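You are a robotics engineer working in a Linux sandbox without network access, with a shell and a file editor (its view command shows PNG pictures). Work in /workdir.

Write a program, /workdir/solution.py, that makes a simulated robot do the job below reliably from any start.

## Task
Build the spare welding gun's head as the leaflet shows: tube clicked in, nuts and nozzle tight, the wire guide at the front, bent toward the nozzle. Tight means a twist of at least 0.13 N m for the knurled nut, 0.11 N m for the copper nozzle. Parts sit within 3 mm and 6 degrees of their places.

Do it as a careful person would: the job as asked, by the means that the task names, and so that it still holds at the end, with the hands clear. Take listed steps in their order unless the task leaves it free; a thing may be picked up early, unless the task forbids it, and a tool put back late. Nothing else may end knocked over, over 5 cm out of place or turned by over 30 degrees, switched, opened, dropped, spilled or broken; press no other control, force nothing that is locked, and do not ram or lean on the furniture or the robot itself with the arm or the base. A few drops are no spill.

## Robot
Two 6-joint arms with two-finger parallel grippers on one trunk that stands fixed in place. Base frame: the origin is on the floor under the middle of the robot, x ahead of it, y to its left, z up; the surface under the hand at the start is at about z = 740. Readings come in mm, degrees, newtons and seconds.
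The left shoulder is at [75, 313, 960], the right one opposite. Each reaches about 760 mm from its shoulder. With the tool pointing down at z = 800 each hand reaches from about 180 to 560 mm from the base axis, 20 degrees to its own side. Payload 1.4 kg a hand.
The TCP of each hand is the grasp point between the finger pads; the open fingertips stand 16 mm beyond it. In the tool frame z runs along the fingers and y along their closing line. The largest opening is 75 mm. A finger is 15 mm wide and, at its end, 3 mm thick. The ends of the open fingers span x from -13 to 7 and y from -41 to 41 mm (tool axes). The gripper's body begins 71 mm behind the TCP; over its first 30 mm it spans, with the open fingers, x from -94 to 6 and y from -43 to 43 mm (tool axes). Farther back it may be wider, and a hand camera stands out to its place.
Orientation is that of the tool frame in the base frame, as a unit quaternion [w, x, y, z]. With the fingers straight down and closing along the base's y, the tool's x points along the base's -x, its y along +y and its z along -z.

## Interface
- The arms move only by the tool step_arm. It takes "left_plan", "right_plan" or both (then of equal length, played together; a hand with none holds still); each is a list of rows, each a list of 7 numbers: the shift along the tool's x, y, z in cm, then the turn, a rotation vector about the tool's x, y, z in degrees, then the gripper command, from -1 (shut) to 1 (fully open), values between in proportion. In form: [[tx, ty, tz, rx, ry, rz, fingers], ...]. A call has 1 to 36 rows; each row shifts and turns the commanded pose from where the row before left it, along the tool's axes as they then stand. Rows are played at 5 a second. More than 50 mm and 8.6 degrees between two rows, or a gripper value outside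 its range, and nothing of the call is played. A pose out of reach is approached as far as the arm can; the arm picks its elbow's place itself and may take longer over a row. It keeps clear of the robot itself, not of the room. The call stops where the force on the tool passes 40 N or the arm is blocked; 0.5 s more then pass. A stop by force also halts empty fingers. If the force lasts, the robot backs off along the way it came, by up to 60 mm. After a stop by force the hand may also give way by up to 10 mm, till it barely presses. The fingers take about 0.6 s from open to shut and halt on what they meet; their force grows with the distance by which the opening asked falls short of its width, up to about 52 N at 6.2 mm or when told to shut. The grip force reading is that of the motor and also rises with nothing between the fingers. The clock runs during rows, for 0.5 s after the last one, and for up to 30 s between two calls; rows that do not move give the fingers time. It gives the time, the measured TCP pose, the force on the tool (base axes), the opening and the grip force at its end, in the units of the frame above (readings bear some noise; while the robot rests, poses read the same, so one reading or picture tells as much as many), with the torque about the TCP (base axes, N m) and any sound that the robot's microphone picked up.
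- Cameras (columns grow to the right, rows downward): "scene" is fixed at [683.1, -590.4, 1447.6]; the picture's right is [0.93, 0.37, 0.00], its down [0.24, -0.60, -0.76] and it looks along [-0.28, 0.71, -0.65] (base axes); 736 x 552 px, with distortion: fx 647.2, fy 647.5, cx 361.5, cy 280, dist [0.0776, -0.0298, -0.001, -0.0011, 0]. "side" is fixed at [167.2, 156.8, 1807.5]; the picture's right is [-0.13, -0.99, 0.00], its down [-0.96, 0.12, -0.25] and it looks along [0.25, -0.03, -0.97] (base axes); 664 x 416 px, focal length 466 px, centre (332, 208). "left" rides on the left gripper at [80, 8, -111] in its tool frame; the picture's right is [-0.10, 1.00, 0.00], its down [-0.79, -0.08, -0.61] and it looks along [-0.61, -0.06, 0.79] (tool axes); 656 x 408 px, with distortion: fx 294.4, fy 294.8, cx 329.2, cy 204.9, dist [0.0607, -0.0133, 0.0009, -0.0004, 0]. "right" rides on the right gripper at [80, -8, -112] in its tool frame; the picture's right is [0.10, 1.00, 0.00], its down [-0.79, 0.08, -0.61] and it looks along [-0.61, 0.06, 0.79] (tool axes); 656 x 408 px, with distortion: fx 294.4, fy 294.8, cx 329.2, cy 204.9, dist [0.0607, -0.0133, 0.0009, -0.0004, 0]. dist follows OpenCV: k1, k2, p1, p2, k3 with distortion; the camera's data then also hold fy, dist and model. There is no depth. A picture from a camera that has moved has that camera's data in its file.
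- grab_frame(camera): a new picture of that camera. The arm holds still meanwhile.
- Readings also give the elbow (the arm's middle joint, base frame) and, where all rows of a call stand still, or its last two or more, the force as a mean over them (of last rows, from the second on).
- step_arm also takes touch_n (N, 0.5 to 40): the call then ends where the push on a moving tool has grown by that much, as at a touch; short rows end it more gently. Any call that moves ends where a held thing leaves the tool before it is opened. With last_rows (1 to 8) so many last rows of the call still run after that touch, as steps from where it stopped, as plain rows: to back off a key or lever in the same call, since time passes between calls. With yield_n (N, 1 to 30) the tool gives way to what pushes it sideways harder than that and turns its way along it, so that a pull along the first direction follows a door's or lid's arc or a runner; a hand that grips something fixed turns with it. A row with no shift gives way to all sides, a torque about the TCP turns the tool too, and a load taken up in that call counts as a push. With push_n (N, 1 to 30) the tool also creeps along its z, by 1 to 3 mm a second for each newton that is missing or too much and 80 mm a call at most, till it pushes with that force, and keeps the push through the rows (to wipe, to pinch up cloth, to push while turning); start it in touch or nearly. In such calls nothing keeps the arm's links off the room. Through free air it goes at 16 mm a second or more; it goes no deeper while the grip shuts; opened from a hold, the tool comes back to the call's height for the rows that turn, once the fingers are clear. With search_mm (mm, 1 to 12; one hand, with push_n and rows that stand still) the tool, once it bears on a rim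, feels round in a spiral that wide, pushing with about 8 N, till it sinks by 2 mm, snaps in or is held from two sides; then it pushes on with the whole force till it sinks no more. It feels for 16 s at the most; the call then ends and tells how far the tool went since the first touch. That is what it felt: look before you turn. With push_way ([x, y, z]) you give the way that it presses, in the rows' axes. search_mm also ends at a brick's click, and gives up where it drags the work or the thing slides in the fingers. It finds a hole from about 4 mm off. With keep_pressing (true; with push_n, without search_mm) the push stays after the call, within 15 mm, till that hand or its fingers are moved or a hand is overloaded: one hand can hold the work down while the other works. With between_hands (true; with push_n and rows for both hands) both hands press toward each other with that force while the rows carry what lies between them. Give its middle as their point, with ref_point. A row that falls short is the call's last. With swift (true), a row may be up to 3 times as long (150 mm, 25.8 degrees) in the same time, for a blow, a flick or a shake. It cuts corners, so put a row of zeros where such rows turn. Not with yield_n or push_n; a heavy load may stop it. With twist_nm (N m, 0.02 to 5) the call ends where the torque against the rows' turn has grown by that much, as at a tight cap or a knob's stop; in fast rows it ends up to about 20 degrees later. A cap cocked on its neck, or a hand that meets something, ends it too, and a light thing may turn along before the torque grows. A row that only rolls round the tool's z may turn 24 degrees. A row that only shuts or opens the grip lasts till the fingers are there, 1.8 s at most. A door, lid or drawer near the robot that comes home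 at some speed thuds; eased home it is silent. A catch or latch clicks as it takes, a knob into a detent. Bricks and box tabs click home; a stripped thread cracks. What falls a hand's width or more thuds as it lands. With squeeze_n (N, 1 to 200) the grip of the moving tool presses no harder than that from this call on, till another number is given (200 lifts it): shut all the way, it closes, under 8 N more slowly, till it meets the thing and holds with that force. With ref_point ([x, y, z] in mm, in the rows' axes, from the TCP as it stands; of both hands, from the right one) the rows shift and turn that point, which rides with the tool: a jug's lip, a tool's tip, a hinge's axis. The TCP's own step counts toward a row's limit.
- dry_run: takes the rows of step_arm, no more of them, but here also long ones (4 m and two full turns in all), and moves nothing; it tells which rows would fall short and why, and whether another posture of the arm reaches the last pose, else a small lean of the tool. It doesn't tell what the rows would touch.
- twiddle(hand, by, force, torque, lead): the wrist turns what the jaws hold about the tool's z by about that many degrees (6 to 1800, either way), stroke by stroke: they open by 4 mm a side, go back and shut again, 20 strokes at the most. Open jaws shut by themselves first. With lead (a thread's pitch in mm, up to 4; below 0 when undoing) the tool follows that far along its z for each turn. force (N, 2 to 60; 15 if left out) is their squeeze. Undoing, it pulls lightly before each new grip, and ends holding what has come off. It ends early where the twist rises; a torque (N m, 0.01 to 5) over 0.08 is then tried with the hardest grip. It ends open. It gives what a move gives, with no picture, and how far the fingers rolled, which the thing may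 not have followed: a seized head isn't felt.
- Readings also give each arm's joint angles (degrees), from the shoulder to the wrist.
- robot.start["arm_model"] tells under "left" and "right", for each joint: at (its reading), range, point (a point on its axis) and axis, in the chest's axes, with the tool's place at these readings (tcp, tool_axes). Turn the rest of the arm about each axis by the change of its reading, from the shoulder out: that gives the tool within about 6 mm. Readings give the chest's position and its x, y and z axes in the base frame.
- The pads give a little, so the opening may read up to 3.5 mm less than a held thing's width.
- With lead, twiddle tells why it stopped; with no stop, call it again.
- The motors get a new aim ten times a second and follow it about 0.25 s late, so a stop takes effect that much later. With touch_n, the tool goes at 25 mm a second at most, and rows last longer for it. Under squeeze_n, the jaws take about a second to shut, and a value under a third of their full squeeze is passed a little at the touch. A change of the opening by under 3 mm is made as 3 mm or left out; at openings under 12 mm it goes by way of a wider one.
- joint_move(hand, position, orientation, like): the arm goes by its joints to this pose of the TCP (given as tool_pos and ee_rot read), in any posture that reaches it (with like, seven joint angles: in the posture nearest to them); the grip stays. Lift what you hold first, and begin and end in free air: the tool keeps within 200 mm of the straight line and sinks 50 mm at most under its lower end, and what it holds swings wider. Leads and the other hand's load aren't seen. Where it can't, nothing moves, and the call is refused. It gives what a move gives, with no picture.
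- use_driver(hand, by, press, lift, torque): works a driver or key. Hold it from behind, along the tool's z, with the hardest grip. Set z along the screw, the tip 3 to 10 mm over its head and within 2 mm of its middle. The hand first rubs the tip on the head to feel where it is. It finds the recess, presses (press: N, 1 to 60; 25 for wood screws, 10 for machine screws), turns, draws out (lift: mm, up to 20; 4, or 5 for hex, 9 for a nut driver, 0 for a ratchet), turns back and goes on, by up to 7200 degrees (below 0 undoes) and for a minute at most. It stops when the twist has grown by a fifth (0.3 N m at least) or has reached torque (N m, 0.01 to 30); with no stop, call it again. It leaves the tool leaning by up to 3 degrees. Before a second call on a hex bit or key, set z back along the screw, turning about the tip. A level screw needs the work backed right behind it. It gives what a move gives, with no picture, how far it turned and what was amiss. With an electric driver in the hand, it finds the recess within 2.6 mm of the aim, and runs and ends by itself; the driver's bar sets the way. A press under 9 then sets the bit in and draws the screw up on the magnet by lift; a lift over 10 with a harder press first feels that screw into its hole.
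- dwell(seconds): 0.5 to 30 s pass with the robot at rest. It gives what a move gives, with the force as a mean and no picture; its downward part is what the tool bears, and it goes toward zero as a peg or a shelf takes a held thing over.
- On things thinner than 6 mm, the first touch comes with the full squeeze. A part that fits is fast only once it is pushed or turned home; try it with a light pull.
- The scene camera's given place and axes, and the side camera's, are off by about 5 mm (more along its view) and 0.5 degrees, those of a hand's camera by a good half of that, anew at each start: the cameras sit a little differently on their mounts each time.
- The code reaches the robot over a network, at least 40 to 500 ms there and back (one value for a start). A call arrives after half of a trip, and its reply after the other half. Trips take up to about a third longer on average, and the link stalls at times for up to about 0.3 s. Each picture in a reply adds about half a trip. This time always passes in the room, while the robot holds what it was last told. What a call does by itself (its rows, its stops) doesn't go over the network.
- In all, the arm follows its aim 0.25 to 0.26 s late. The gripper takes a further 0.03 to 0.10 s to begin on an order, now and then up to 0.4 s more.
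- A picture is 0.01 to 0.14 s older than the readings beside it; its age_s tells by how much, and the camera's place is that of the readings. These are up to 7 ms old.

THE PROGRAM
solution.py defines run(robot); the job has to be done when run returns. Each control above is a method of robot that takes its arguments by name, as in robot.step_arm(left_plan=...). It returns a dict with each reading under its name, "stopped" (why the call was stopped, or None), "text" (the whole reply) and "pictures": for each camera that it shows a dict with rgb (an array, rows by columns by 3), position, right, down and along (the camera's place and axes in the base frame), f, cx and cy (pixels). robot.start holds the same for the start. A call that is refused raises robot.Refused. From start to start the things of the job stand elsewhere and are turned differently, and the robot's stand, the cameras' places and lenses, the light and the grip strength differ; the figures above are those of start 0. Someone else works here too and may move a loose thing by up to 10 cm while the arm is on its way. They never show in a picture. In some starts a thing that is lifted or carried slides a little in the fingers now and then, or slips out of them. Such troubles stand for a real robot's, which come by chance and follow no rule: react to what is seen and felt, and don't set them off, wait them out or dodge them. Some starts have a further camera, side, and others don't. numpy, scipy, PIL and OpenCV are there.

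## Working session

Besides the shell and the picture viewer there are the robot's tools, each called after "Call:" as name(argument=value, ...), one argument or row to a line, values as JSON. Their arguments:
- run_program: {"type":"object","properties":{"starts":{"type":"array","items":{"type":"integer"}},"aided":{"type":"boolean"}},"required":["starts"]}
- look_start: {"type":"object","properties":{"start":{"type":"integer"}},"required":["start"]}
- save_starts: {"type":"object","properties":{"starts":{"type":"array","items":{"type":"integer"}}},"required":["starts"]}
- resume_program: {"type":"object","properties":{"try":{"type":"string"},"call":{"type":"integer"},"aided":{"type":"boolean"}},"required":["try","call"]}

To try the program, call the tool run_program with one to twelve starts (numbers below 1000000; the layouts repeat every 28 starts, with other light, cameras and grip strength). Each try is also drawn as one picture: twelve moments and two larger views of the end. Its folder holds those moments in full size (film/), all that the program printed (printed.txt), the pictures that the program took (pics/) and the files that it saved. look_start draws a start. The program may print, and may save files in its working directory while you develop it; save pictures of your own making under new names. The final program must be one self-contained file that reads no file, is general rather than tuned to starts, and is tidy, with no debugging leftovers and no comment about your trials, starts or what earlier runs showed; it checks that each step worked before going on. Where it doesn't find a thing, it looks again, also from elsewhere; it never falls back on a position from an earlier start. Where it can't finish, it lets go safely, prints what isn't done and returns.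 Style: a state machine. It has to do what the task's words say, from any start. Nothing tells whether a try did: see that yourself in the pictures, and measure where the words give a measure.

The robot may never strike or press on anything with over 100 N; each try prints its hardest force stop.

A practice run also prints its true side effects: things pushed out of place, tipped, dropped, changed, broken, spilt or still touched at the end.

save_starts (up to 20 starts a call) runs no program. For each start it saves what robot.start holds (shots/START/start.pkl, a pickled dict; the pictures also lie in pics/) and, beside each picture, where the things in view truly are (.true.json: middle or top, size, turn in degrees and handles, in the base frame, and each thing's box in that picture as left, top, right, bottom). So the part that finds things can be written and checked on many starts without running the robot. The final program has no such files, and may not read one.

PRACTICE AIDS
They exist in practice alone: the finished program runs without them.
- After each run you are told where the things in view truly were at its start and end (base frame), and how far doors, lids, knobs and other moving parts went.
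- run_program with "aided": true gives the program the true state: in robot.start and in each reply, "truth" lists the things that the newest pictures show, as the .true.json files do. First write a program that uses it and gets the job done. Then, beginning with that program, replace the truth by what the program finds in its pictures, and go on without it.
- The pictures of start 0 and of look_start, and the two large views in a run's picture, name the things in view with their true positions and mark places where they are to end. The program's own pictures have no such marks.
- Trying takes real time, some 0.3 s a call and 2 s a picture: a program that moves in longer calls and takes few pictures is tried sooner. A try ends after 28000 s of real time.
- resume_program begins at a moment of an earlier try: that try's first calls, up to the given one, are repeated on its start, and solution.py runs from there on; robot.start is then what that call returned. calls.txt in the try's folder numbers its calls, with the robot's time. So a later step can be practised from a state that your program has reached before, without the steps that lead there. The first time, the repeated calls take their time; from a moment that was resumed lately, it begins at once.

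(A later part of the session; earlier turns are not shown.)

```bash
cd /workdir; cat src/f_parts.py src/h_hands.py
```

```text
# ---------------------------------------------------------------------------------------------
# The parts, the ways to hold them, and the choice of hand and grasp
# ---------------------------------------------------------------------------------------------

UPRIGHT, ON_SIDE, UPSIDE_DOWN = np.eye(4), turn(0, 90), turn(0, 180)
STANDOFF, MOVE_COST = 40.0, 9.0
TILTS, DEPTHS = [*range(-170, 30, 10), *range(25, 60, 5), *range(60, 181, 10)], (0, 4, 7, 10, 12, 14, 16)
SQUARE, SWINGING = [(0, 18), (0, 9)], [(0, 11)]
SKEWED = SQUARE + [(skew, 14 + 0.6 * abs(skew)) for skew in (-45, -36, -24, -12, 12, 24, 36, 45)]


class Part(Thing):
    """A hold is a point of the part, the azimuths to come from, the width there and a cost.
    The part goes to place, on its host, by sinking from rise mm above it; it looks the same when
    turned by period."""

    def __init__(self, name, kind, shape, rests, period, holds, host, place, rise):
        super().__init__(name, shape, [(shift(z=-shape.height(pose)) @ pose, p) for pose, p in rests])
        self.kind, self.host, self.place, self.rise = kind, host, place, rise
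        self.fast = kind in ("plate", "arm")
        self.turns = turn(2, np.arange(0, 360, period))
        ways = [(shift(*point), tool_axes(azimuth, tilt) @ shift(x=2, z=-depth), width, cost + 0.25 * depth)
                for point, azimuths, width, cost in holds for azimuth in azimuths for tilt in TILTS for depth in DEPTHS]
        self.holds, self.hands, self.widths, self.costs = (np.array(column) for column in zip(*ways))
        lifts = 2.2 - FINGERS[1].height(self.holds @ self.hands)
        lifts *= (lifts > 0) & (lifts < 5) & (norm(self.hands[:, :3, 3]) > 13)
        self.hands, self.costs = shift(z=lifts) @ self.hands, self.costs + 0.25 * lifts

    @property
    def goal(self):
        """Its place, given where its host truly sits."""
        return self.place if self.host is None else self.host.pose @ inverse(self.host.place) @ self.place


def parts_in_order():
    """The leaflet's steps."""
    parts, level = [], SEAT
    for name, colour, height in (("collimator lens", "green", 12), ("focus lens", "blue", 12), ("seal frame", "dark", 9),
                                 ("cover glass", "red", 12), ("front plate", "grey", 12)):
        boss, middle = name == "front plate", (0, 0, height / 2)
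        parts.append(Part(name, "plate", plate_shape(colour, height, boss),
                          [(UPRIGHT, 180), (ON_SIDE, 360 if boss else 180)] + [(UPSIDE_DOWN, 180)] * boss, 180,
                          [(middle, (0,), 40, 0), ((-18, 0, height / 2), (0,), 40, 6), (middle, (90,), 72, 3)],
                          None, shift(z=level), STUD_TOP - level))
        level += height
    front, socket = parts[-1], level - 6
    nuts = [Part("knurled nut", "nut", nut_shape(), [(UPRIGHT, 1), (ON_SIDE, 360), (UPSIDE_DOWN, 1)], 15,
                 [((0, 0, 15), (0,), 20, 0), ((0, 0, 19), (0,), 20, 1)], None, shift(x=x, z=level), STUD_TOP - level)
            for x in (-STUD_X, STUD_X)]
    tube = Part("scale tube", "tube", tube_shape(), [(ON_SIDE, 360)], 15,
                [((0, 0, 50), (0,), 15, 0)], front, shift(z=socket), 18)
    guide = Part("guide arm", "arm", guide_arm_shape(), [(UPRIGHT, 360)], 360,
                 [((0, -30, 6), (90, 270), 17.7, 0), ((0, 0, 6), (90, 270), 27.5, 1), ((0, -15.7, 6), (0, 180), 58.9, 2),
                  ((-12, 0, 9), (90, 270), 3.5, 8), ((12, 0, 9), (90, 270), 3.5, 8)], front, shift(z=level), 65)
    nozzle = Part("copper nozzle", "nozzle", nozzle_shape(), [(UPRIGHT, 1), (turn(0, 108), 360)], 15,
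                  [((0, 0, 7), (0,), 22, 0)], tube, shift(z=socket + 63), 8)
    wire = Part("wire guide", "wire", wire_guide_shape(), [(turn(1, 90), 360), (turn(1, -90), 360)], 360,
                [((0, 0, 29), (0, 90, 180, 270), 12.5, 0)], guide, shift(y=SOCKET_Y, z=socket), 18)
    return parts + nuts + [tube, guide, nozzle, wire]


def backed_off(tool, upward, distance=STANDOFF):
    """The open hand comes and goes along its fingers or, where that is blocked, from above."""
    return shift(z=distance) @ tool if upward else tool @ shift(z=-distance)


class Reach:
    """What each grasp of a part costs one arm at one pose. There is a row for each turn of the part that looks
    the same and each style of the jaws: their skew, to which a flat part turns as they shut, and their extra opening.
    The slow test for room around the hand is made on demand."""

    def __init__(self, room, arm, part, pose, rise, styles, fitting=False):
        self.room, self.arm, self.part, self.pose, self.rise = room, arm, part, pose, rise
        self.turns = np.repeat(part.turns, len(styles), 0)
        skews, extras = np.tile(styles, (len(part.turns), 1)).T[..., None]
        self.tools = pose @ self.turns[:, None] @ part.holds @ turn(2, skews) @ part.hands
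        self.openings = np.minimum(part.widths + extras, FULL_GAP)
        self.skews = np.broadcast_to(np.abs(skews), self.openings.shape)
        tilts = 180 - lean(self.tools)
        self.own = self.skews / 6 + (tilts / 32) ** 2 + fitting * 14 * ramp(tilts, 32, 52)
        self.costs, self.upward = np.full(tilts.shape, np.inf), np.zeros(tilts.shape, bool)
        self.tested = False
        able = (FINGERS[1].height(self.tools) > 0) & (CAMERA_BODY.height(self.tools) > 0) & (tilts < 105)
        able &= (self.skews == 0) | (part.widths < 50)
        self.costs[able] = self.own[able] + self._cost(joint_room(arm.joints(self.tools[able], 0)), 12)

    @staticmethod
    def _cost(free, clear):
        return np.where((clear > 0.8) & (free > 3), 6 / np.maximum(clear, 0.8) + 50 / np.maximum(free, 3), np.inf)

    def test(self):
        arm, able = self.arm, np.isfinite(self.costs)
        others = self.room.obstacles(self.part)
        with_part = np.vstack([others, apply(self.pose, self.part.shape.skin[0])])

        def cost_at(moved, points):
            q, gaps = arm.joints(moved(self.tools[able]), 1), self.openings[able]
            return self._cost(joint_room(q), np.minimum(arm.clearance(q, gaps, points, 12), 2 * arm.height(q, gaps) - 1.5))

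        self.costs[able] = cost_at(lambda T: T, with_part)
        able = np.isfinite(self.costs)
        outs = np.array([np.maximum(*(cost_at(lambda T: backed_off(T, upward, d), with_part) for d in (18, STANDOFF))) + upward
                         for upward in (False, True)])
        risen = cost_at(lambda T: shift(z=self.rise + 10) @ T, others)
        self.costs[able] = self.own[able] + np.max([self.costs[able], outs.min(0), risen], 0)
        self.upward[able] = outs.argmin(0)
        self.tested = True


class Move:
    """One arm takes a part by one grasp, and either sets it down at a stop or, with none, fits it."""

    def __init__(self, start, end, k, fitting):
        self.arm, self.part = start.arm, start.part
        first, second = start.costs[:, k].argmin(), end.costs[:, k].argmin()
        self.approach, self.opening = inverse(start.pose) @ start.tools[first, k], start.openings[first, k]
        self.grasp, self.width = start.turns[first] @ self.part.holds[k] @ self.part.hands[k], self.part.widths[k]
        self.skew, self.lift, self.release = start.skews[first, k], start.rise + 10, end.openings[second, k]
        self.in_upward, self.out_upward = start.upward[first, k], end.upward[second, k]
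        self.spin = end.turns[second] @ inverse(start.turns[first])
        self.stop = None if fitting else end.pose

    @property
    def goal(self):
        return (self.part.goal if self.stop is None else self.stop) @ self.spin


def cheapest_way(part, places):
    """Places hold a Reach for each arm; gives the cost and the moves from the first place to the last."""
    costs = np.array([[reach.costs.min(0) for reach in place] for place in places]).reshape(len(places), -1)
    own = np.tile(part.costs, len(HANDS)) + MOVE_COST
    togo, ways = np.r_[np.full(len(places) - 1, np.inf), 0], [[] for _ in places]
    for _ in range(3):
        ends = (costs + togo[:, None]).argmin(0)
        totals = costs + own + (costs + togo[:, None]).min(0)
        ways = [[(i, ends[k], *divmod(k, len(part.costs)))] + ways[ends[k]] if totals[i, k] < togo[i] else ways[i]
                for i, k in enumerate(totals.argmin(1))]
        togo = np.minimum(togo, totals.min(1))
    return togo[0], [(places[i][arm], places[j][arm], grasp) for i, j, arm, grasp in ways[0]]


def next_move(room, part, stops):
    """The first move of the best way to a part's place; a way by the table is sought if the direct one is poor."""
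    def place(*where):
        return [Reach(room, arm, part, *where) for arm in room.arms]

    flat, raised = part.kind in ("plate", "arm") and abs(part.pose[2, 2]) > 0.9, part.shape.height(part.pose) > 4
    places = [place(part.pose, 22 * raised, SKEWED if flat else SQUARE), place(part.goal, part.rise, SQUARE, True)]
    for poses in ([], stops):
        places[1:1] = [place(pose, 10, SQUARE[:1]) for pose in poses]
        while True:
            cost, way = cheapest_way(part, places)
            untested = {reach for move in way for reach in move[:2] if not reach.tested}
            if not untested:
                break
            for reach in untested:
                reach.test()
        if cost < 2 * MOVE_COST + 12:
            break
    if not way:
        raise Trouble(f"neither hand can take the {part.name}")
    return Move(*way[0], len(way) == 1)


def table_stops(room, part, ground):
    """Poses in which a part may be set down: on free spots amid the points known to be table."""
    grid = np.mgrid[-400:400:15, -300:300:15].reshape(2, -1).T
    sides = ConvexHull(ground).equations
    grid = grid[(grid @ sides[:, :2].T + sides[:, 2]).max(1) < 0]
    gaps = cKDTree(room.obstacles(part)[:, :2]).query(grid)[0]
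    spots = {tuple(grid[(norm(grid - apply(room.base.pose, (370, y, 0))[:2]) + 5 * np.maximum(75 - gaps, 0)).argmin()])
             for y in (-170, 0, 170)}
    return [shift(*spot) @ turn(2, yaw) @ rest for spot in spots for rest, period in part.rests
            for yaw in np.arange(0, period, 20)]


def resting_place(room, arm, ground):
    """Where a held part can best be left on the table, however it lies in the hand."""
    part = arm.load
    poses = (np.array(table_stops(room, part, ground))[:, None] @ part.turns).reshape(-1, 4, 4)
    sunk = np.maximum(1.5 - arm.height(arm.joints(poses @ inverse(part.node.pose), 1), arm.gap), 1.5) - 1.5
    poses = shift(z=sunk) @ poses
    q = arm.joints(poses @ inverse(part.node.pose), 1)
    free = np.minimum(joint_room(q), 2 * arm.clearance(q, arm.gap + 18, room.obstacles(), 10))
    return poses[(3 * sunk + 60 / np.maximum(free, 0.1)).argmin()]


# ---------------------------------------------------------------------------------------------
# Fitting a held part, and turning a threaded one
# ---------------------------------------------------------------------------------------------

SPOTS = np.array([(0, 0), (0, 0)] + [(r * math.cos(a), r * math.sin(a)) for r, count in ((1.2, 6), (2.3, 10))
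                                     for a in 2 * math.pi * (np.arange(count) * 0.382 % 1)])
DIAGONALS = [np.array([x, y]) / math.sqrt(2) for x in (-1, 1) for y in (-1, 1)]
LEDGE, BOSS_HEIGHT = 139.0, 12.0
TIGHT = {"nut": 0.13, "nozzle": 0.11}


class Fitting:
    """Brings a held part into its place. Heights are counted from there."""

    def __init__(self, lookout, move):
        self.lookout, self.move, self.arm, self.part = lookout, move, move.arm, move.part

    def at(self, height, spot=(0, 0), tilt=(0, 0, 0)):
        """The tool's pose that puts the part there."""
        goal = self.move.goal
        middle = goal[:3, 3]
        return twist([*middle + (*spot, height), *tilt]) @ shift(*-middle) @ goal @ inverse(self.part.node.pose)

    @property
    def offset(self):
        return self.part.pose[:3, 3] - self.move.goal[:3, 3]

    def feasible(self):
        """Whether the hand, as the part now lies in it, can go all the way."""
        q = self.arm.joints(np.array([self.at(height) for height in (0, self.part.rise + 10)]))
        points = self.lookout.room.obstacles()
        gaps = [shape.clearance(poses, points, 5) for shape, poses in self.arm.bodies(q, self.arm.gap)[:-1]]
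        return joint_room(q).min() > 1 and np.min(gaps) > -1.5

    def hover(self, mouth, spot=(0, 0), sweep=7.0, gain=0.8):
        """Brings the part just above a mouth, by sight. It comes from the same side each time, which
        takes up the play of the joints. What it still misses by is kept as the trim of the next moves."""
        away = self.move.goal[:2, 3] - self.arm.home[:2]
        side = spot + sweep * np.array([-away[1], away[0]]) / norm(away)
        for _ in range(4):
            self.arm.glide(*(self.at(mouth + z, s) for z, s in ((10, spot), (10, side), (8, spot), (4, spot))), pace=6, gain=gain)
            self.lookout.sight(self.arm)
            off, gain = self.offset - (*spot, mouth + 4), 0.7
            self.trim = off * [0.4, 0.4, 1]
            self.note("hover", mouth)
            if norm(off[:2]) < 0.9 and abs(off[2]) < 3:
                return

    def note(self, tag, height=0):
        pass

    def slide(self, *stations, **options):
        """Moves through (height, spot, tilt) with no correction, so the part presses on what is in its way."""
        self.arm.glide(*(shift(*-self.trim) @ self.at(*station) for station in stations), gain=0, **options)

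    def land(self, mouth, spot=(0, 0)):
        """Sets the part down on a mouth; true if it goes in."""
        self.slide((mouth - 5, spot), pace=2)
        if 0.8 < mouth - self.offset[2] < 3:
            self.slide((mouth - 8, spot), pace=2)
        self.note("land", mouth)
        return mouth - self.offset[2] > 2.8

    def enter(self, mouth, sweep):
        for k, spot in enumerate(SPOTS):
            self.hover(mouth, spot, sweep, 0.0 if k else 0.8)
            if self.land(mouth, spot):
                return
        raise Trouble(f"the {self.part.name} does not go on")

    def lower(self, floor, ledge=math.inf):
        pass

    def feel_in(self, push):
        """Feels round for the hole and pushes on; gives whether a click was heard."""
        arm = self.arm
        arm.still(3, push_n=push, search_mm=5, push_way=(-arm.tool[2, :3]).tolist())
        self.note("search")
        return any(word in arm.room.readings["text"].partition("heard:")[2] for word in ("snap", "click"))

    def holds_fast(self):
        """A light pull."""
        start = self.arm.poses(self.arm.q)[-1]
        self.arm.glide(shift(z=12) @ start, pace=4)
        rise = self.arm.tool[2, 3] - start[2, 3]
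        self.note("pull")
        self.arm.glide(start, pace=4, gain=0)
        return rise < 6

    def push_home(self, push, depth):
        """For parts that are fast once pushed in, to depth mm under their mouth at least."""
        for k, spot in enumerate(SPOTS[1:5]):
            self.hover(self.part.rise, spot, gain=0.8)
            self.land(self.part.rise, spot)
            clicked = self.feel_in(push)
            if self.part.rise - self.offset[2] > depth and (clicked or self.holds_fast()):
                return
            self.arm.glide(shift(z=self.part.rise + 10 - self.offset[2]) @ self.arm.tool, pace=6)
        raise Trouble(f"the {self.part.name} does not go in")

    def run(self):
        part = self.part
        if part.kind == "plate":
            self.enter(part.rise, 7)
            self.lower(0, LEDGE - part.place[2, 3])
        elif part.kind == "arm":
            self.enter(part.rise, 7)
            self.lower(BOSS_HEIGHT + 14)
            self.enter(BOSS_HEIGHT, 2)
            self.lower(0)
        else:
            self.push_home(*{"nut": (5, 2.8), "tube": (25, 15), "nozzle": (5, 2), "wire": (15, 15)}[part.kind])


class Screwing:
    """Turns a threaded part clockwise, in the longest strokes that one of the hands can make."""

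    def __init__(self, room, part):
        self.part, choices = part, []
        for arm in room.arms:
            reach = Reach(room, arm, part, part.goal, 0, SWINGING)
            reach.test()
            worst = reach.costs
            for steps in range(1, 10):
                worst = np.maximum(worst, np.roll(reach.costs, -steps, 0))
                costs = worst + part.costs + 40 / steps
                choices.append((costs.min(), arm, reach, steps, *np.unravel_index(costs.argmin(), costs.shape)))
        cost, self.arm, reach, steps, last, k = min(choices, key=lambda choice: choice[0])
        if not np.isfinite(cost):
            raise Trouble(f"neither hand can turn the {part.name}")
        self.grasp = shift(z=1) @ part.turns[last] @ part.holds[k] @ part.hands[k]
        self.arc, self.width, self.opening = 15.0 * steps, part.widths[k], reach.openings[last, k]
        self.upward = reach.upward[(last + steps) % len(part.turns), k]
        self.angle = self.arc

    def at(self, angle):
        return self.part.goal @ turn(2, angle) @ self.grasp

    def swing(self, angle, **options):
        angles = np.linspace(self.angle, angle, 2 + int(abs(angle - self.angle) / 10))[1:]
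        stopped = self.arm.glide(*(self.at(a) for a in angles), gain=0, **options)
        self.angle = angle + heading(inverse(self.at(angle) @ inverse(self.grasp)) @ self.arm.tool @ inverse(self.grasp)) * bool(stopped)
        return stopped

    def stroke(self, torque):
        """Takes a new grip and turns; gives the angle turned and whether the torque ended it."""
        arm = self.arm
        arm.opening = self.opening
        if self.angle < self.arc:
            self.swing(self.arc)
        arm.settle(self.at(self.arc), 2.0, 1.5, 2)
        arm.shut(200)
        if abs(arm.gap - self.width + 1.5) > 3.5:
            raise Trouble(f"the {self.part.name} is not between the fingers")
        stopped = self.swing(0.0, twist_nm=torque)
        if stopped and "twist" not in stopped and "torque" not in stopped:
            raise Trouble(f"the hand was stopped while turning the {self.part.name}")
        return self.arc - self.angle, bool(stopped)

    def run(self):
        turned, stopped = 0.0, False
        while not stopped:
            if turned > 3000:
                raise Trouble(f"the {self.part.name} does not get tight")
            angle, stopped = self.stroke(0.1)
            turned += angle
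        for _ in range(3):
            self.stroke(0.2)
            angle, stopped = self.stroke(TIGHT[self.part.kind] + 0.02)
            if stopped:
                return
        raise Trouble(f"the {self.part.name} does not get tight")
```

```bash
cd /workdir; cat src/g_looking.py src/i_job.py
```

```text
# ---------------------------------------------------------------------------------------------
# Looking for things
# ---------------------------------------------------------------------------------------------

SURVEY_SPOTS = ((470, 60), (420, 350), (640, 230), (330, 80))
SEARCH_SPOTS = ((450, 200), (330, 60), (620, 100), (400, 420), (620, 380), (290, 260), (760, 220), (520, 560))


def viewpoint(room, arm, target, distance, slant, swing=0.0):
    """Joint angles from which the camera sees a point ahead of the fingers, about as far and as slanted as asked."""
    far, tilt, aside = (a.ravel() for a in np.meshgrid(distance * np.array([0.85, 1, 1.15, 1.35, 1.6, 2]),
                                                       slant + np.arange(-20, 41, 10), swing + np.arange(-30, 31, 15)))
    away = np.asarray(target) - arm.home
    axes = tool_axes(math.degrees(math.atan2(away[1], away[0])) + aside, tilt - 19)
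    tools = shift(*target) @ axes @ turn(1, -19) @ shift(z=-far) @ turn(1, 19) @ shift(*-arm.mount.pose[:3, 3])
    q = arm.joints(tools, 1)
    costs = np.abs(np.log(far / distance)) / 0.15 + np.abs(tilt - slant) / 10 + np.abs(aside - swing) / 15
    costs += 100 * (joint_room(q) < 4) + 100 * (tools[:, 2, 3] < 60)
    costs += 100 * (arm.clearance(q, FULL_GAP, room.obstacles(), 40) < 30)
    return q[costs.argmin()] if costs.min() < 100 else None


class Lookout:
    """Finds the things and keeps their estimates fresh. Ground holds points known to be table."""

    def __init__(self, room):
        self.room = room
        self.gun = room.add(Thing("gun", gun_shape(), [(UPRIGHT, 360)]))
        self.leaflet = room.add(Thing("leaflet", leaflet_shape(), [(UPRIGHT, 360)]))
        self.block = room.add(Thing("block", block_shape(), [(UPRIGHT, 180)]))
        self.stand = room.add(Thing("stand", stand_shape(), [(UPRIGHT, 360)]))
        self.parts = [room.add(part) for part in parts_in_order()]
        self.gun.fitted = True
        self.ground = [(-60, -50), (-60, 50), (200, -50), (200, 50)]

    def look_from(self, arm, *aim):
        q = viewpoint(self.room, arm, *aim)
        if q is None:
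            return None
        arm.opening = FULL_GAP
        arm.travel(q)
        view = self.room.view(arm)
        view.measure_jaws()
        return view

    def table_spot(self, arm, x, y):
        return apply(self.room.base.pose, (x, SIDE[arm.hand] * y, TABLE_HEIGHT))

    def nearest_arms(self, point):
        return sorted(self.room.arms, key=lambda arm: norm(arm.home - point))

    def find_gun(self, arm):
        room = self.room
        for k, spot in enumerate(SURVEY_SPOTS * 2):
            target = (0, 0, 40) if self.gun.known else self.table_spot(arm, *spot)
            view = self.look_from(arm, target, 450, 40, (0, 15, -15)[k % 3])
            found = view and view.find(self.gun, self.gun.rests, 0.35)
            if not found:
                continue
            if not self.gun.known:
                base = inverse(found[0]) @ room.base.pose
                about_gun = adjoint(inverse(base))
                room.belief.reset(room.base, base, about_gun @ variances(50, 50, 3, 0.1, 0.1, 12) @ about_gun.T)
            if view.measure(self.gun, found[1]):
                self.gun.known = True
                return view
        raise Trouble("the gun was not found")

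    def put(self, thing, pose, slide, spin):
        self.room.belief.reset(thing.node, pose, on_table(pose, slide, spin))
        thing.known = True

    def locate(self, view, thing, rests):
        """Searches a picture for a thing on the table, and moves its estimate there."""
        found = view.find(thing, rests)
        if found:
            self.put(thing, found[0], 30, 12)
            thing.known = view.measure(thing, found[1])
            self.ground.append(thing.pose[:2, 3].copy())
        return bool(found) and thing.known

    def refresh(self, view, loose=True):
        """Measures all that a picture should show, and finds again what has been moved; gives what was seen."""
        seen = []
        for thing in sorted([self.gun] + self.parts, key=lambda t: not t.fitted):
            showing = view.showing(thing) if thing.known and not thing.holder and (loose or thing.fitted) else 0
            if showing < 25:
                continue
            if view.measure(thing, jolt=None if thing.fitted else on_table(thing.pose, 4, 6)):
                seen.append(thing)
            elif showing > 40 and not thing.fitted and thing.shape.height(thing.pose) < 4:
                self.locate(view, thing, thing.rests[:1])
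        return seen

    def search(self, view):
        """Looks in a picture for what is not known yet, lying as it would at first."""
        if not self.leaflet.known:
            pose = view.find_sheet(self.leaflet, LEAFLET_WIDTH)
            if pose is not None:
                self.put(self.leaflet, pose, 0, 0)
        slots = {"tube": TUBE_IN_BLOCK, "wire": WIRE_IN_BLOCK}
        if not self.block.known and self.locate(view, self.stand, self.stand.rests):
            self.stand.known = False
            self.put(self.block, self.stand.pose, 0, 0)
            for part in self.parts:
                if part.kind in slots:
                    self.put(part, self.stand.pose @ shift(*slots[part.kind]), 4, 5)
        for part in self.parts:
            if not part.known and part.kind not in slots:
                self.locate(view, part, part.rests[:2 if part.kind == "nozzle" else 1])

    def survey(self, arm):
        """Sees the gun from several sides, which calibrates the arm, and the table on the arm's side."""
        self.search(self.find_gun(arm))
        aims = [((0, 0, 60), *aim) for aim in ((300, 55, -35), (260, 75, 0), (300, 55, 35))]
        for aim in aims + [(self.table_spot(arm, *spot), 400, 30) for spot in SURVEY_SPOTS[1:3]]:
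            view = self.look_from(arm, *aim)
            if view:
                self.refresh(view)
                self.search(view)

    def seek(self, part):
        """Looks for a part around the place where it was last, then all over the table."""
        last = part.pose[:3, 3] * [1, 1, 0]
        arms = self.nearest_arms(last)
        aims = [(arms[0], last, 300, 30, swing) for swing in (0, 35, -35)]
        aims += [(arm, self.table_spot(arm, *spot), 330, 25, 0) for arm in arms for spot in SEARCH_SPOTS]
        part.known = False
        for aim in aims:
            view = self.look_from(*aim)
            if view:
                self.refresh(view)
                self.search(view)
                if part.known or self.locate(view, part, part.rests):
                    return
        raise Trouble(f"the {part.name} was not found")

    def sight(self, arm):
        """Measures the head as it is so far, and the part in the hand."""
        view, part = self.room.view(arm), arm.load
        self.refresh(view, loose=False)
        self.room.belief.loosen(part.node, in_hand(part, 0.5, 0.4))
        return view.measure(part, least=0.48, jolt=in_hand(part, 5, 8))

    def inspect(self, arm, part, goal):
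        """Looks at a part that was let go on the head; gives how far it is from its goal (mm, degrees), or None."""
        for swing in (None, 0, 40, -40):
            view = self.room.view(arm) if swing is None else self.look_from(arm, goal[:3, 3], 200, 70, swing)
            if view:
                self.room.belief.reset(part.node, goal, variances(0.8, 0.8, 2, 1, 1, 1))
                part.known, part.fitted = True, False
                self.refresh(view, loose=False)
                if view.measure(part, least=0.5, jolt=variances(1.5, 1.5, 6, 4, 4, 3)):
                    return untwist(inverse(goal) @ part.pose)
        return None


# ---------------------------------------------------------------------------------------------
# The state machine
# ---------------------------------------------------------------------------------------------

MOST_TROUBLES = 8


class Job:
    """Each state is a method that does one step and gives the next state."""

    def __init__(self, robot):
        self.room = Room(robot)
        self.lookout = Lookout(self.room)
        self.todo = list(self.lookout.parts)
        self.arm, self.move, self.goal, self.troubles = None, None, None, 0

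    @property
    def part(self):
        return self.todo[0]

    def run(self, state):
        while state:
            try:
                state = state()
            except Trouble as trouble:
                print(f"Trouble: {trouble}.")
                self.troubles += 1
                state = self.recover if self.troubles <= MOST_TROUBLES else self.give_up

    def survey(self):
        for arm in self.room.arms[::-1]:
            self.lookout.survey(arm)
        return self.next_part

    def next_part(self):
        self.troubles, self.goal = 0, None
        return self.plan if self.todo else self.finish

    def find(self):
        self.lookout.seek(self.part)
        return self.plan

    def plan(self):
        if not self.part.known:
            return self.find
        self.move = next_move(self.room, self.part, table_stops(self.room, self.part, self.lookout.ground))
        self.arm = self.move.arm
        return self.approach

    def approach(self):
        """Goes near the part and makes sure that it is still there."""
        move, arm, part = self.move, self.arm, self.part
        planned = part.pose
        arm.opening = move.opening
        arm.travel(arm.joints(backed_off(planned @ move.approach, move.in_upward)))
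        seen = part in self.lookout.refresh(self.room.view(arm))
        moved = untwist(inverse(planned) @ part.pose)
        if norm(moved[:3]) > 15 or norm(moved[3:]) > 15:
            return self.plan
        if not seen:
            part.known = False
            raise Trouble(f"the {part.name} is not where it was")
        return self.take

    def take(self):
        move, arm, part = self.move, self.arm, self.part
        tool = part.pose @ move.approach
        near = backed_off(tool, move.in_upward, 16)
        arm.glide(near)
        arm.settle(near, 1.0, 3.0)
        arm.glide(tool, pace=8)
        arm.settle(tool, 1.5, 1.0)
        off = untwist(inverse(tool) @ arm.tool) * [1, 0, 1, 0, 1, 0]
        arm.shut(30 if part.kind == "plate" else 200)
        if abs(arm.gap - move.width + 1.5) > 3.5 or arm.gap < 0.5:
            raise Trouble(f"the {part.name} is not between the fingers")
        over_head = norm((part.pose - part.goal)[:2, 3]) < 15
        lift = max(move.lift, over_head * (part.goal[2, 3] + part.rise + 5 - part.pose[2, 3])) + 12
        arm.take_on(part, move.grasp @ twist(off), 1.5 + move.skew / 6)
        self.goal = None
        lifted = shift(z=lift) @ arm.tool
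        arm.glide(lifted)
        arm.settle(lifted, 8, 6, 2)
        return self.fit if move.stop is None else self.set_down

    def let_go(self, opening, upward):
        arm = self.arm
        arm.unload()
        arm.opening = opening
        arm.glide(backed_off(arm.tool, upward))

    def set_down(self):
        """Leaves the part on the table, to be taken anew."""
        arm, part = self.arm, self.part
        stop = self.move.goal if self.move.stop is not None else resting_place(self.room, arm, self.lookout.ground)

        def at(height):
            return shift(z=height) @ stop @ inverse(part.node.pose)

        arm.travel(arm.joints(at(30)))
        self.lookout.sight(arm)
        arm.glide(at(8))
        arm.settle(at(8), 3, 1.5)
        arm.glide(at(-1.5), pace=4, gain=0)
        arm.settle(at(0), 5, 1, 1)
        self.let_go(self.move.release, self.move.out_upward or self.move.stop is None)
        self.lookout.put(part, stop, 3, 4)
        return self.plan

    def fit(self):
        fitting = Fitting(self.lookout, self.move)
        self.arm.travel(self.arm.joints(fitting.at(self.part.rise + 20)))
        self.goal = self.move.goal
        self.lookout.sight(self.arm)
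        if not fitting.feasible():
            return self.set_down
        fitting.run()
        self.part.fast = self.part.kind not in TIGHT
        self.let_go(self.move.release, self.move.out_upward)
        return self.check

    def screw(self):
        screwing = Screwing(self.room, self.part)
        arm = self.arm = screwing.arm
        arm.opening = screwing.opening
        start = screwing.at(screwing.arc)
        arm.travel(arm.joints(backed_off(start, screwing.upward)))
        self.lookout.refresh(self.room.view(arm), loose=False)
        near = backed_off(start, screwing.upward, 14)
        arm.glide(near)
        arm.settle(near, 1.0, 3.0)
        arm.glide(start, pace=8)
        screwing.run()
        self.part.fast = True
        arm.opening = screwing.opening
        arm.glide(backed_off(arm.tool, screwing.upward))
        return self.check

    def check(self):
        """Sees whether the part sits in its place."""
        part = self.part
        off = self.lookout.inspect(self.arm, part, self.goal)
        if off is None:
            part.known, self.goal = False, None
            raise Trouble(f"the {part.name} is not on the head")
        straight = norm(off[:2]) < 2.5 and norm(off[3:5]) < 5
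        if straight and part.kind in TIGHT and not part.fast and off[2] < part.rise:
            return self.screw
        if not (straight and abs(off[2]) < 2.5 and part.fast):
            part.fast, self.goal = False, self.goal if part.kind in TIGHT else None
            raise Trouble(f"the {part.name} does not sit in its place")
        self.room.belief.reset(part.node, part.goal, variances(0.4, 0.4, 0.3, 0.3, 0.3, 0.6))
        part.fitted = True
        print(f"The {part.name} is in its place.")
        self.todo.pop(0)
        return self.next_part

    def recover(self):
        """Frees the hand and goes on from what is still true."""
        arm = self.arm
        if arm is None:
            return self.survey
        arm.still(3)
        if not arm.load:
            arm.opening = min(max(arm.gap + 10, arm.opening), FULL_GAP)
        low = arm.load and self.goal is not None
        rise = self.goal[2, 3] + self.part.rise + 15 - self.part.pose[2, 3] if low else 30
        arm.glide(shift(z=max(rise, 10)) @ arm.tool, pace=8)
        if arm.load:
            return self.set_down
        return self.plan if self.goal is None else self.check

    def give_up(self):
        for part in self.todo:
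            print(f"Not done: {part.name}.")
        try:
            if self.arm and self.arm.load:
                self.set_down()
        except Trouble as trouble:
            print(f"Trouble: {trouble}.")
        return self.finish

    def finish(self):
        for arm in self.room.arms:
            try:
                arm.park()
            except Trouble as trouble:
                print(f"Trouble: {trouble}.")
        return None


def run(robot):
    job = Job(robot)
    job.run(job.survey)
```

```bash
cd /workdir; cat src/d_world.py; cat dev/devtail.py dev/full.py
```

```text
# ---------------------------------------------------------------------------------------------
# The estimate of the room: one Kalman filter over the arms' errors and the things' poses
# ---------------------------------------------------------------------------------------------

TABLE_HEIGHT = 740.0
FINGERS, PALM, OPEN_JAWS = {side: finger_shape(side) for side in (-1, 1)}, palm_shape(), open_jaws_shape()


def variances(*sigmas):
    return np.diag(np.square(np.array(sigmas, float)))


class Node:
    """An uncertain pose; span names its six numbers in the filter."""

    def __init__(self, pose, span):
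        self.pose, self.span = pose, span


class Belief:
    def __init__(self):
        self.cov, self.nodes = np.zeros((0, 0)), []

    def add(self, pose, cov):
        self.cov = np.pad(self.cov, (0, 6))
        self.nodes.append(Node(pose, slice(len(self.cov) - 6, len(self.cov))))
        self.reset(self.nodes[-1], pose, cov)
        return self.nodes[-1]

    def reset(self, node, pose, cov):
        self.fade(node, 0.0, cov)
        node.pose = pose

    def fade(self, node, keep, cov):
        self.cov[node.span] *= keep
        self.cov[:, node.span] *= keep
        self.cov[node.span, node.span] += (1 - keep ** 2) * cov

    def loosen(self, node, cov):
        self.cov[node.span, node.span] += cov

    def rates(self, chain):
        """The twist of a chain's end, in the gun's frame, for each number of the filter."""
        rates = np.zeros((6, len(self.cov)))
        for node, pose in chain:
            rates[:, node.span] = adjoint(pose)
        return rates

    def fuse(self, relation, pose, firmness, pull):
        """Takes in a measured pose; relation() gives its expected value and that value's rates."""
        moved = np.zeros(len(self.cov))
        for _ in range(3):
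            expected, rates = relation()
            gap = untwist(inverse(pose) @ expected) - rates @ moved
            gain = self.cov @ rates.T @ np.linalg.inv(np.eye(6) + firmness @ rates @ self.cov @ rates.T)
            step = gain @ (pull - firmness @ gap) - moved
            for node in self.nodes:
                node.pose = node.pose @ twist(step[node.span])
            moved += step
        self.cov -= gain @ firmness @ rates @ self.cov
        self.cov = (self.cov + self.cov.T) / 2


class ArmModel:
    """Where the tool and its camera truly are for given joint readings."""

    SWAY = variances(0.7, 0.9, 0.7, 0.13, 0.13, 0.13)

    def __init__(self, hand, belief, base):
        self.hand, self.belief, self.base = hand, belief, base
        self.foot = belief.add(arm_foot(hand), variances(4, 4, 4, 0.6, 0.6, 0.6))
        self.flaws = []
        for axis, sigma in zip((2, 1, 1, 1, 0, 2), (1.2, 1.2, 1.5, 3.0, 1.5, 1.5)):
            self.flaws.append(belief.add(np.eye(4), variances(0.7, 0.4, 1.2, *np.where(np.arange(3) == axis, sigma, 0.15))))
        self.flaws.append(belief.add(np.eye(4), self.SWAY))
        self.mount = belief.add(camera_mount(hand), variances(2.5, 2.5, 4, 0.35, 0.35, 0.35))
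        self.q, self.gap = None, FULL_GAP

    def follow(self, q, gap):
        """The part of the error that the joints don't explain, such as their play, changes as the arm moves."""
        if self.q is not None:
            keep = math.exp(-norm(q - self.q) / 30)
            sway = self.flaws[-1]
            sway.pose = blend(np.eye(4), sway.pose, keep)
            self.belief.fade(sway, min(keep, 0.8) if norm(q - self.q) > 0.3 else keep, self.SWAY)
        self.q, self.gap = q, gap

    def poses(self, q):
        foot = self.base.pose @ self.foot.pose
        return [foot @ pose for pose in links(self.hand, q, [flaw.pose for flaw in self.flaws])]

    def chain(self):
        return [(self.base, self.base.pose), (self.foot, self.base.pose @ self.foot.pose),
                *zip(self.flaws, self.poses(self.q))]

    def camera_chain(self):
        chain = self.chain()
        return chain + [(self.mount, chain[-1][1] @ self.mount.pose)]

    @property
    def tool(self):
        return self.poses(self.q)[-1]

    @property
    def camera(self):
        return self.tool @ self.mount.pose

    @property
    def home(self):
        """Where the arm's foot stands."""
        return (self.base.pose @ self.foot.pose)[:3, 3]

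    def joints(self, tool, rounds=3):
        aim = inverse(self.base.pose @ self.foot.pose) @ tool
        for _ in range(rounds):
            aim = aim @ inverse(self.poses(joints_for(self.hand, aim))[-1]) @ tool
        return joints_for(self.hand, aim)

    def gripper(self, tool, gap):
        return [(PALM, tool)] + [(FINGERS[side], tool @ shift(y=side * gap / 2)) for side in FINGERS]


class Thing:
    """Rests are the ways it can lie on the table, each with the turn after which it looks the same."""

    def __init__(self, name, shape, rests):
        self.name, self.shape, self.rests = name, shape, rests
        self.node = None
        self.known = self.fitted = False
        self.holder = None

    def chain(self):
        if self.holder is None:
            return [(self.node, self.node.pose)]
        chain = self.holder.chain()
        return chain + [(self.node, chain[-1][1] @ self.node.pose)]

    @property
    def pose(self):
        return self.chain()[-1][1]


def on_table(pose, slide, spin, lift=0.2, tip=0.2):
    """Covariance, in a thing's own frame, of sliding and spinning on a level surface."""
    A = np.kron(np.eye(2), pose[:3, :3].T)
    return A @ variances(slide, slide, lift, tip, tip, spin) @ A.T


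def in_hand(part, slide, swing, across=0.0, cant=0.0):
    """Covariance, in a held part's own frame, of sliding and swinging between the pads."""
    A = adjoint(inverse(part.node.pose))
    return A @ variances(slide, across, slide, cant, swing, cant) @ A.T


class View(Picture):
    """A picture of a hand's camera, tied to the estimate of the room."""

    def __init__(self, data, arm, belief, things, arms):
        super().__init__(data)
        self.arm, self.belief, self.things, self.arms = arm, belief, things, arms

    def _screen_for(self, thing):
        bodies = [(t.shape, t.pose) for t in self.things if t.known and t is not thing]
        bodies += [body for arm in self.arms for body in arm.gripper(arm.tool, arm.gap)]
        back = inverse(self.arm.camera)
        self.screens = [(shape, back @ pose) for shape, pose in bodies]

    def _relation(self, chain):
        camera = self.arm.camera_chain()
        rates = self.belief.rates(chain) - self.belief.rates(camera)
        return inverse(camera[-1][1]) @ chain[-1][1], adjoint(inverse(chain[-1][1])) @ rates

    def _fuse(self, chain, match):
        """The edge samples share their errors, so they count for less than their number."""
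        eye = inverse(match.pose)[:3, 3]
        floor = variances(0.12, 0.12, 0.12, 0.1, 0.1, 0.1)
        floor[:3, :3] += np.outer(eye, eye) * 0.003 ** 2
        soften = np.linalg.inv((1 + match.samples / 20) * np.eye(6) + match.firmness @ floor)
        self.belief.fuse(lambda: self._relation(chain()), match.pose, soften @ match.firmness, soften @ match.pull)

    def spread(self, chain):
        pose, rates = self._relation(chain)
        return pose, 2.0 * rates @ self.belief.cov @ rates.T + variances(0.3, 0.3, 0.3, 0.2, 0.2, 0.2)

    def measure_jaws(self):
        self.screens = []
        match = Match(self, OPEN_JAWS, *self.spread(self.arm.chain()))
        if match.quality > 0.6:
            self._fuse(self.arm.chain, match)
        return match.quality > 0.6

    def showing(self, thing):
        """How many of the thing's edge samples the picture should show."""
        self._screen_for(thing)
        return len(self.edge_model(thing.shape, inverse(self.arm.camera) @ thing.pose)[0])

    def measure(self, thing, guess=None, least=0.55, jolt=None):
        """Refines the estimate with the thing's edges; false if it isn't where it is expected.
        Jolt is the covariance of a sudden shift, which is believed only if it fits clearly better."""
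        self._screen_for(thing)
        pose, spread = guess or self.spread(thing.chain())
        calm = match = Match(self, thing.shape, pose, spread)
        if jolt is not None:
            jolted = Match(self, thing.shape, pose, spread + jolt)
            match = jolted if jolted.quality > calm.quality + 0.08 else calm
        if not self.accepts(thing, match, least):
            return False
        if match is not calm:
            self.belief.loosen(thing.node, jolt)
        self._fuse(thing.chain, match)
        return True

    def accepts(self, thing, match, least):
        colour = self.colour_share(thing.shape, match.pose)
        return match.samples >= 15 and match.quality >= least and colour >= min(0.45, 2 * (0.8 - match.quality))

    def on_level(self, pixels, height):
        camera = self.arm.camera
        rays = self.rays(np.atleast_2d(pixels)) @ camera[:3, :3].T
        return camera[:3, 3] + rays * (height - camera[2, 3]) / np.minimum(rays[:, 2:], -1e-3)

    def _free(self):
        """The pixels in which no known thing can hide the one looked for."""
        hidden = np.zeros(self.size[::-1], np.uint8)
        for shape, pose in self.screens:
            hidden |= self.silhouette([s for s in shape.solids if s.colour != "wood"], pose, self.size)
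        return 1 - cv2.dilate(hidden, np.ones((5, 5))).astype(np.float32)

    def _candidates(self, shape, rests):
        """Poses on the table whose outline covers a patch of the shape's colours, the best first."""
        free = self._free()
        maps = (free * np.max([self.colours[solid.colour] for solid in shape.solids], 0), free,
                free * (1 - np.maximum(self.colours["wood"], self.colours["brass"])))
        blobs = np.uint8(free * self.colours[shape.solids[0].colour] > 0.5)
        _, _, stats, centres = cv2.connectedComponentsWithStats(cv2.morphologyEx(blobs, cv2.MORPH_CLOSE, np.ones((3, 3))))
        found = []
        for area, centre in zip(stats[1:, cv2.CC_STAT_AREA], centres[1:]):
            covers = [c for rest in rests if area > 25 for c in self._covers(shape, *rest, area, centre, maps)]
            found += sorted(covers, key=lambda c: -c[0])[:3]
        return sorted((c for c in found if c[0] > 0.35), key=lambda c: -c[0])

    def _covers(self, shape, rest, period, area, centre, maps):
        camera = self.arm.camera
        points, _, colours = shape.skin
        middle = apply(rest, points[colours == shape.solids[0].colour].mean(0))
        spot = self.on_level(centre, middle[2])[0]
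        if norm(spot - camera[:3, 3]) > 750:
            return
        for yaw in np.arange(0, period, 12):
            pose = shift(*spot) @ turn(2, yaw) @ shift(*-middle) @ rest
            corners = self.pixels(apply(inverse(camera) @ pose, shape.corners))
            corner = np.floor(corners.min(0) - 6)
            size = np.ceil(corners.max(0) + 7 - corner).astype(int)
            mask = self.silhouette(shape.solids, inverse(camera) @ pose, size, corner)
            if size.max() > 600 or not 0.12 < area / (mask.sum() + 1) < 2.5:
                continue
            reach = 3 + size.max() // 5
            ring = cv2.dilate(mask, np.ones((11, 11))) - cv2.dilate(mask, np.ones((3, 3)))
            covered, shown, foreign = (
                cv2.matchTemplate(cv2.warpAffine(image, np.c_[np.eye(2), reach - corner], (size + 2 * reach).tolist()),
                                  np.float32(kernel / kernel.sum()), cv2.TM_CCORR)
                for image, kernel in zip(maps, (mask, mask, ring)))
            _, best, _, place = cv2.minMaxLoc(covered / (0.7 * shown + 0.3) * (1 - 0.9 * foreign))
            best *= min(1, 1.5 * mask.sum() / area)
            yield best, shift(*self.on_level(centre + place - reach, middle[2])[0] - spot) @ pose

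    def find(self, thing, rests, least=0.3):
        """Searches the table for a thing; gives its pose and the guess from which to measure it."""
        self._screen_for(thing)
        vivid = thing.shape.solids[0].colour in ("green", "blue", "red")
        best, back = (least / 2 if vivid else least, None), inverse(self.arm.camera)
        for cover, pose in self._candidates(thing.shape, rests)[:6]:
            eye = inverse(back @ pose)[:3, 3]
            spread = on_table(pose, 0.008 * norm(eye), 7, 1.5, 2.5)
            spread[:3, :3] += np.outer(eye, eye) * 0.02 ** 2
            match = Match(self, thing.shape, back @ pose, spread)
            merit = match.quality * cover * self.colour_share(thing.shape, match.pose)
            if match.samples >= 15 and match.quality > 0.62 and merit > best[0]:
                best = merit, (pose, (match.pose, spread / 9))
        return best[1]

    def find_sheet(self, sheet, width):
        """The pose of a sheet that stands on the table, from the line where white meets wood."""
        self._screen_for(sheet)
        rim = (self._free() * self.colours["white"] > 0.5) & (cv2.dilate(self.colours["wood"], np.ones((5, 5))) > 0.8)
        spots = self.on_level(np.argwhere(rim)[:, ::-1], 0)[:, :2]
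        spots = spots[norm(spots - self.arm.camera[:2, 3]) < 750]
        best = (60, None)
        for yaw in np.arange(-50, 51.0) if len(spots) else ():
            along, away = (spots @ turn(2, yaw)[:2, :2]).T
            counts, marks = np.histogram(away, np.arange(-1500, 1500, 3))
            line = marks[np.convolve(counts, np.ones(3), "same").argmax()] + 1.5
            on_line = np.sort(along[np.abs(away - line) < 5])
            if len(on_line) > best[0]:
                ends = on_line[[4, -5]]
                best = len(on_line), turn(2, yaw) @ shift(ends.mean(), line) if abs(np.ptp(ends) - width) < 35 else None
        return best[1]

# ---- development only
import pickle, time, os
np.set_printoptions(precision=2,suppress=True,linewidth=200)
DEV=dict(calls=0,views=[],t0=time.time())
_call=Room.call
def _count(self,name,**kw):
    DEV['calls']+=1; r=_call(self,name,**kw); self.readings.pop('pictures',None)
    LOG.append(dict(call=DEV['calls'],name=name,kw={k:v for k,v in kw.items() if 'plan' not in k},text=r['text'],q=[a.q for a in self.arms],cmd=[a.command for a in self.arms],tool=[a.tool for a in self.arms]))
    if r.get('stopped'): say(f"   [{DEV['calls']}] stopped:",r['stopped'].replace('; the commanded pose is now the measured one',' (c=m)'))
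    for line in r['text'].split('\n'):
        if any(w in line.lower() for w in ('sound','click','thud','crack','heard','microphone')): say(f"   [{DEV['calls']}] !!",line)
    return r
Room.call=_count
_view=Room.view
def _keep(self,arm):
    reply=self.call("grab_frame",camera=arm.hand); data=reply["pictures"][arm.hand]
    DEV['views'].append(dict(data=data,hand=arm.hand,call=DEV['calls'],readings=dict(self.readings),fits=[]))
    return View(data,arm,self.belief,self.things,self.arms)
Room.view=_keep
_accepts=View.accepts
def _logm(self,thing,m,least):
    ok=_accepts(self,thing,m,least); d=untwist(inverse(inverse(self.arm.camera)@thing.pose)@m.pose)
    DEV['views'][-1]['fits'].append((thing.name,m.pose,ok,m.quality,self.colour_share(thing.shape,m.pose),0,m.samples,d))
    return ok
View.accepts=_logm
def fits(names=None):
    v=DEV['views'][-1]; return f"v{len(DEV['views'])-1} "+'; '.join(f"{f[0][:4]}{'' if f[2] else ' FAIL'} q{f[3]:.2f} c{f[4]:.2f} n{f[6]}" for f in v['fits'] if names is None or f[0] in names)
def checkpoint(job,name):
    robot=job.room.robot; job.room.robot=None
    pickle.dump((job,DEV['calls']),open(f'ck_{name}.pkl','wb')); job.room.robot=robot
    say(f"== checkpoint {name} call {DEV['calls']} t={job.room.readings['t']} real={time.time()-DEV['t0']:.0f}")
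def restore(robot,path):
    import sys
    class U(pickle.Unpickler):
        def find_class(self,m,n): return globals()[n] if n in globals() and isinstance(globals()[n],type) and not m.startswith(('numpy','scipy','builtins')) else super().find_class(m,n)
    job,DEV['calls']=U(open(path,'rb')).load(); job.room.robot=robot; return job
def dump(): pickle.dump(DEV['views'],open('views.pkl','wb')); pickle.dump(LOG,open('log.pkl','wb'))
def _register():
    import sys,types
    m=types.ModuleType('soldev'); sys.modules['soldev']=m
    for n,c in list(globals().items()):
        if isinstance(c,type) and c.__module__==Room.__module__ and c is not Room: c.__module__='soldev'; setattr(m,n,c)
    Room.__module__='soldev'; m.Room=Room
_register()


LOG=[]
TRACE=open('trace.txt','w')
def say(*a): print(*a,file=TRACE,flush=True)
def f1(v): return '['+' '.join(f'{x:.1f}' for x in v)+']'
def tru(room,name,near=None):
    T=[t for t in room.readings.get('truth',[]) if t['name']==name]
    if near is not None and T: T=[min(T,key=lambda t:norm(np.array(t['centre'][:2])-near))]
    return ' | '.join(f"{t['centre']} yaw {t['yaw']} tilt {t['tilt']} z {t['foot_top_z']}" for t in T)
def _note(self,tag,height=0):
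    arm=self.arm; goal=self.move.goal; d=untwist(self.part.pose@inverse(goal)); lead=arm.poses(arm.command)[-1][:3,3]-arm.tool[:3,3]
    say(f"  [{DEV['calls']}] {tag:6s} off {f1(self.offset-[0,0,height])} rot {f1(d[3:])} lead {f1(lead)} F {f1(arm.reading('wrist_force'))}",
        (fits([self.part.name])+' '+tru(arm.room,self.part.name,apply(inverse(arm.room.base.pose),self.part.pose[:3,3])[:2])) if tag=='hover' else '')
Fitting.note=_note
_stroke=Screwing.stroke
def _logs(self,torque):
    c=DEV['calls']; r=_stroke(self,torque); a=self.arm
    say(f"  [{DEV['calls']}] stroke {torque} -> {r[0]:.0f} {r[1]} calls {DEV['calls']-c} gap {a.gap} M {a.reading('moment')[2]} F {f1(a.reading('wrist_force'))} off {f1((a.tool-self.at(self.angle))[:3,3])}"); return r
Screwing.stroke=_logs
_sinit=Screwing.__init__
def _logi(self,room,part):
    _sinit(self,room,part); say(f"  screwing {self.arm.hand} arc {self.arc} tilt {180-lean(self.grasp):.0f} tip {FINGERS[1].height(self.grasp):.1f}")
Screwing.__init__=_logi
_inspect=Lookout.inspect
def _login(self,arm,part,goal):
    off=_inspect(self,arm,part,goal); say('  inspect',None if off is None else f1(off),fits([part.name]),tru(self.room,part.name,apply(inverse(self.room.base.pose),goal[:3,3])[:2])); return off
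Lookout.inspect=_login
def drive(job,state,until=None):
    "Job.run with a trace and checkpoints"
    room=job.room; line=[]
    try:
        while state:
            name=state.__name__; n=11-len(job.todo)
            if name=='next_part' or name=='screw':
                checkpoint(job,f"{n}{'s'*(name=='screw')}")
            if until and until(job,name): break
            say(f"[{DEV['calls']}] t={room.readings['t']:.0f} {name.upper()} {job.part.name if job.todo else ''}")
            try:
                state=state()
                if name=='plan' and state.__name__=='approach':
                    m=job.move; say(f"  {m.arm.hand} width {m.width} open {m.opening:.0f} skew {m.skew} tilt {180-lean(job.part.pose@m.approach):.0f}->{180-lean(m.goal@m.grasp):.0f} tcp {f1(m.grasp[:3,3])} {'FIT' if m.stop is None else 'STAGE '+f1(m.stop[:2,3])} at {f1(job.part.pose[:3,3])} lean {lean(job.part.pose):.0f}")
                if name=='approach': say('  ',fits())
                if name=='survey': say('  unknown:',[t.name for t in room.things if not t.known and t.name!='stand'])
            except Trouble as trouble:
                print(f"[{DEV['calls']}] Trouble in {name}: {trouble}."); say(f"[{DEV['calls']}] TROUBLE {trouble}")
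                job.troubles+=1; state=job.recover if job.troubles<=MOST_TROUBLES else job.give_up
    finally:
        dump(); print(f"end: calls {DEV['calls']} t={room.readings['t']} real={time.time()-DEV['t0']:.0f} todo {len(job.todo)}")
def run(robot):
    job=Job(robot); drive(job,job.survey)
```

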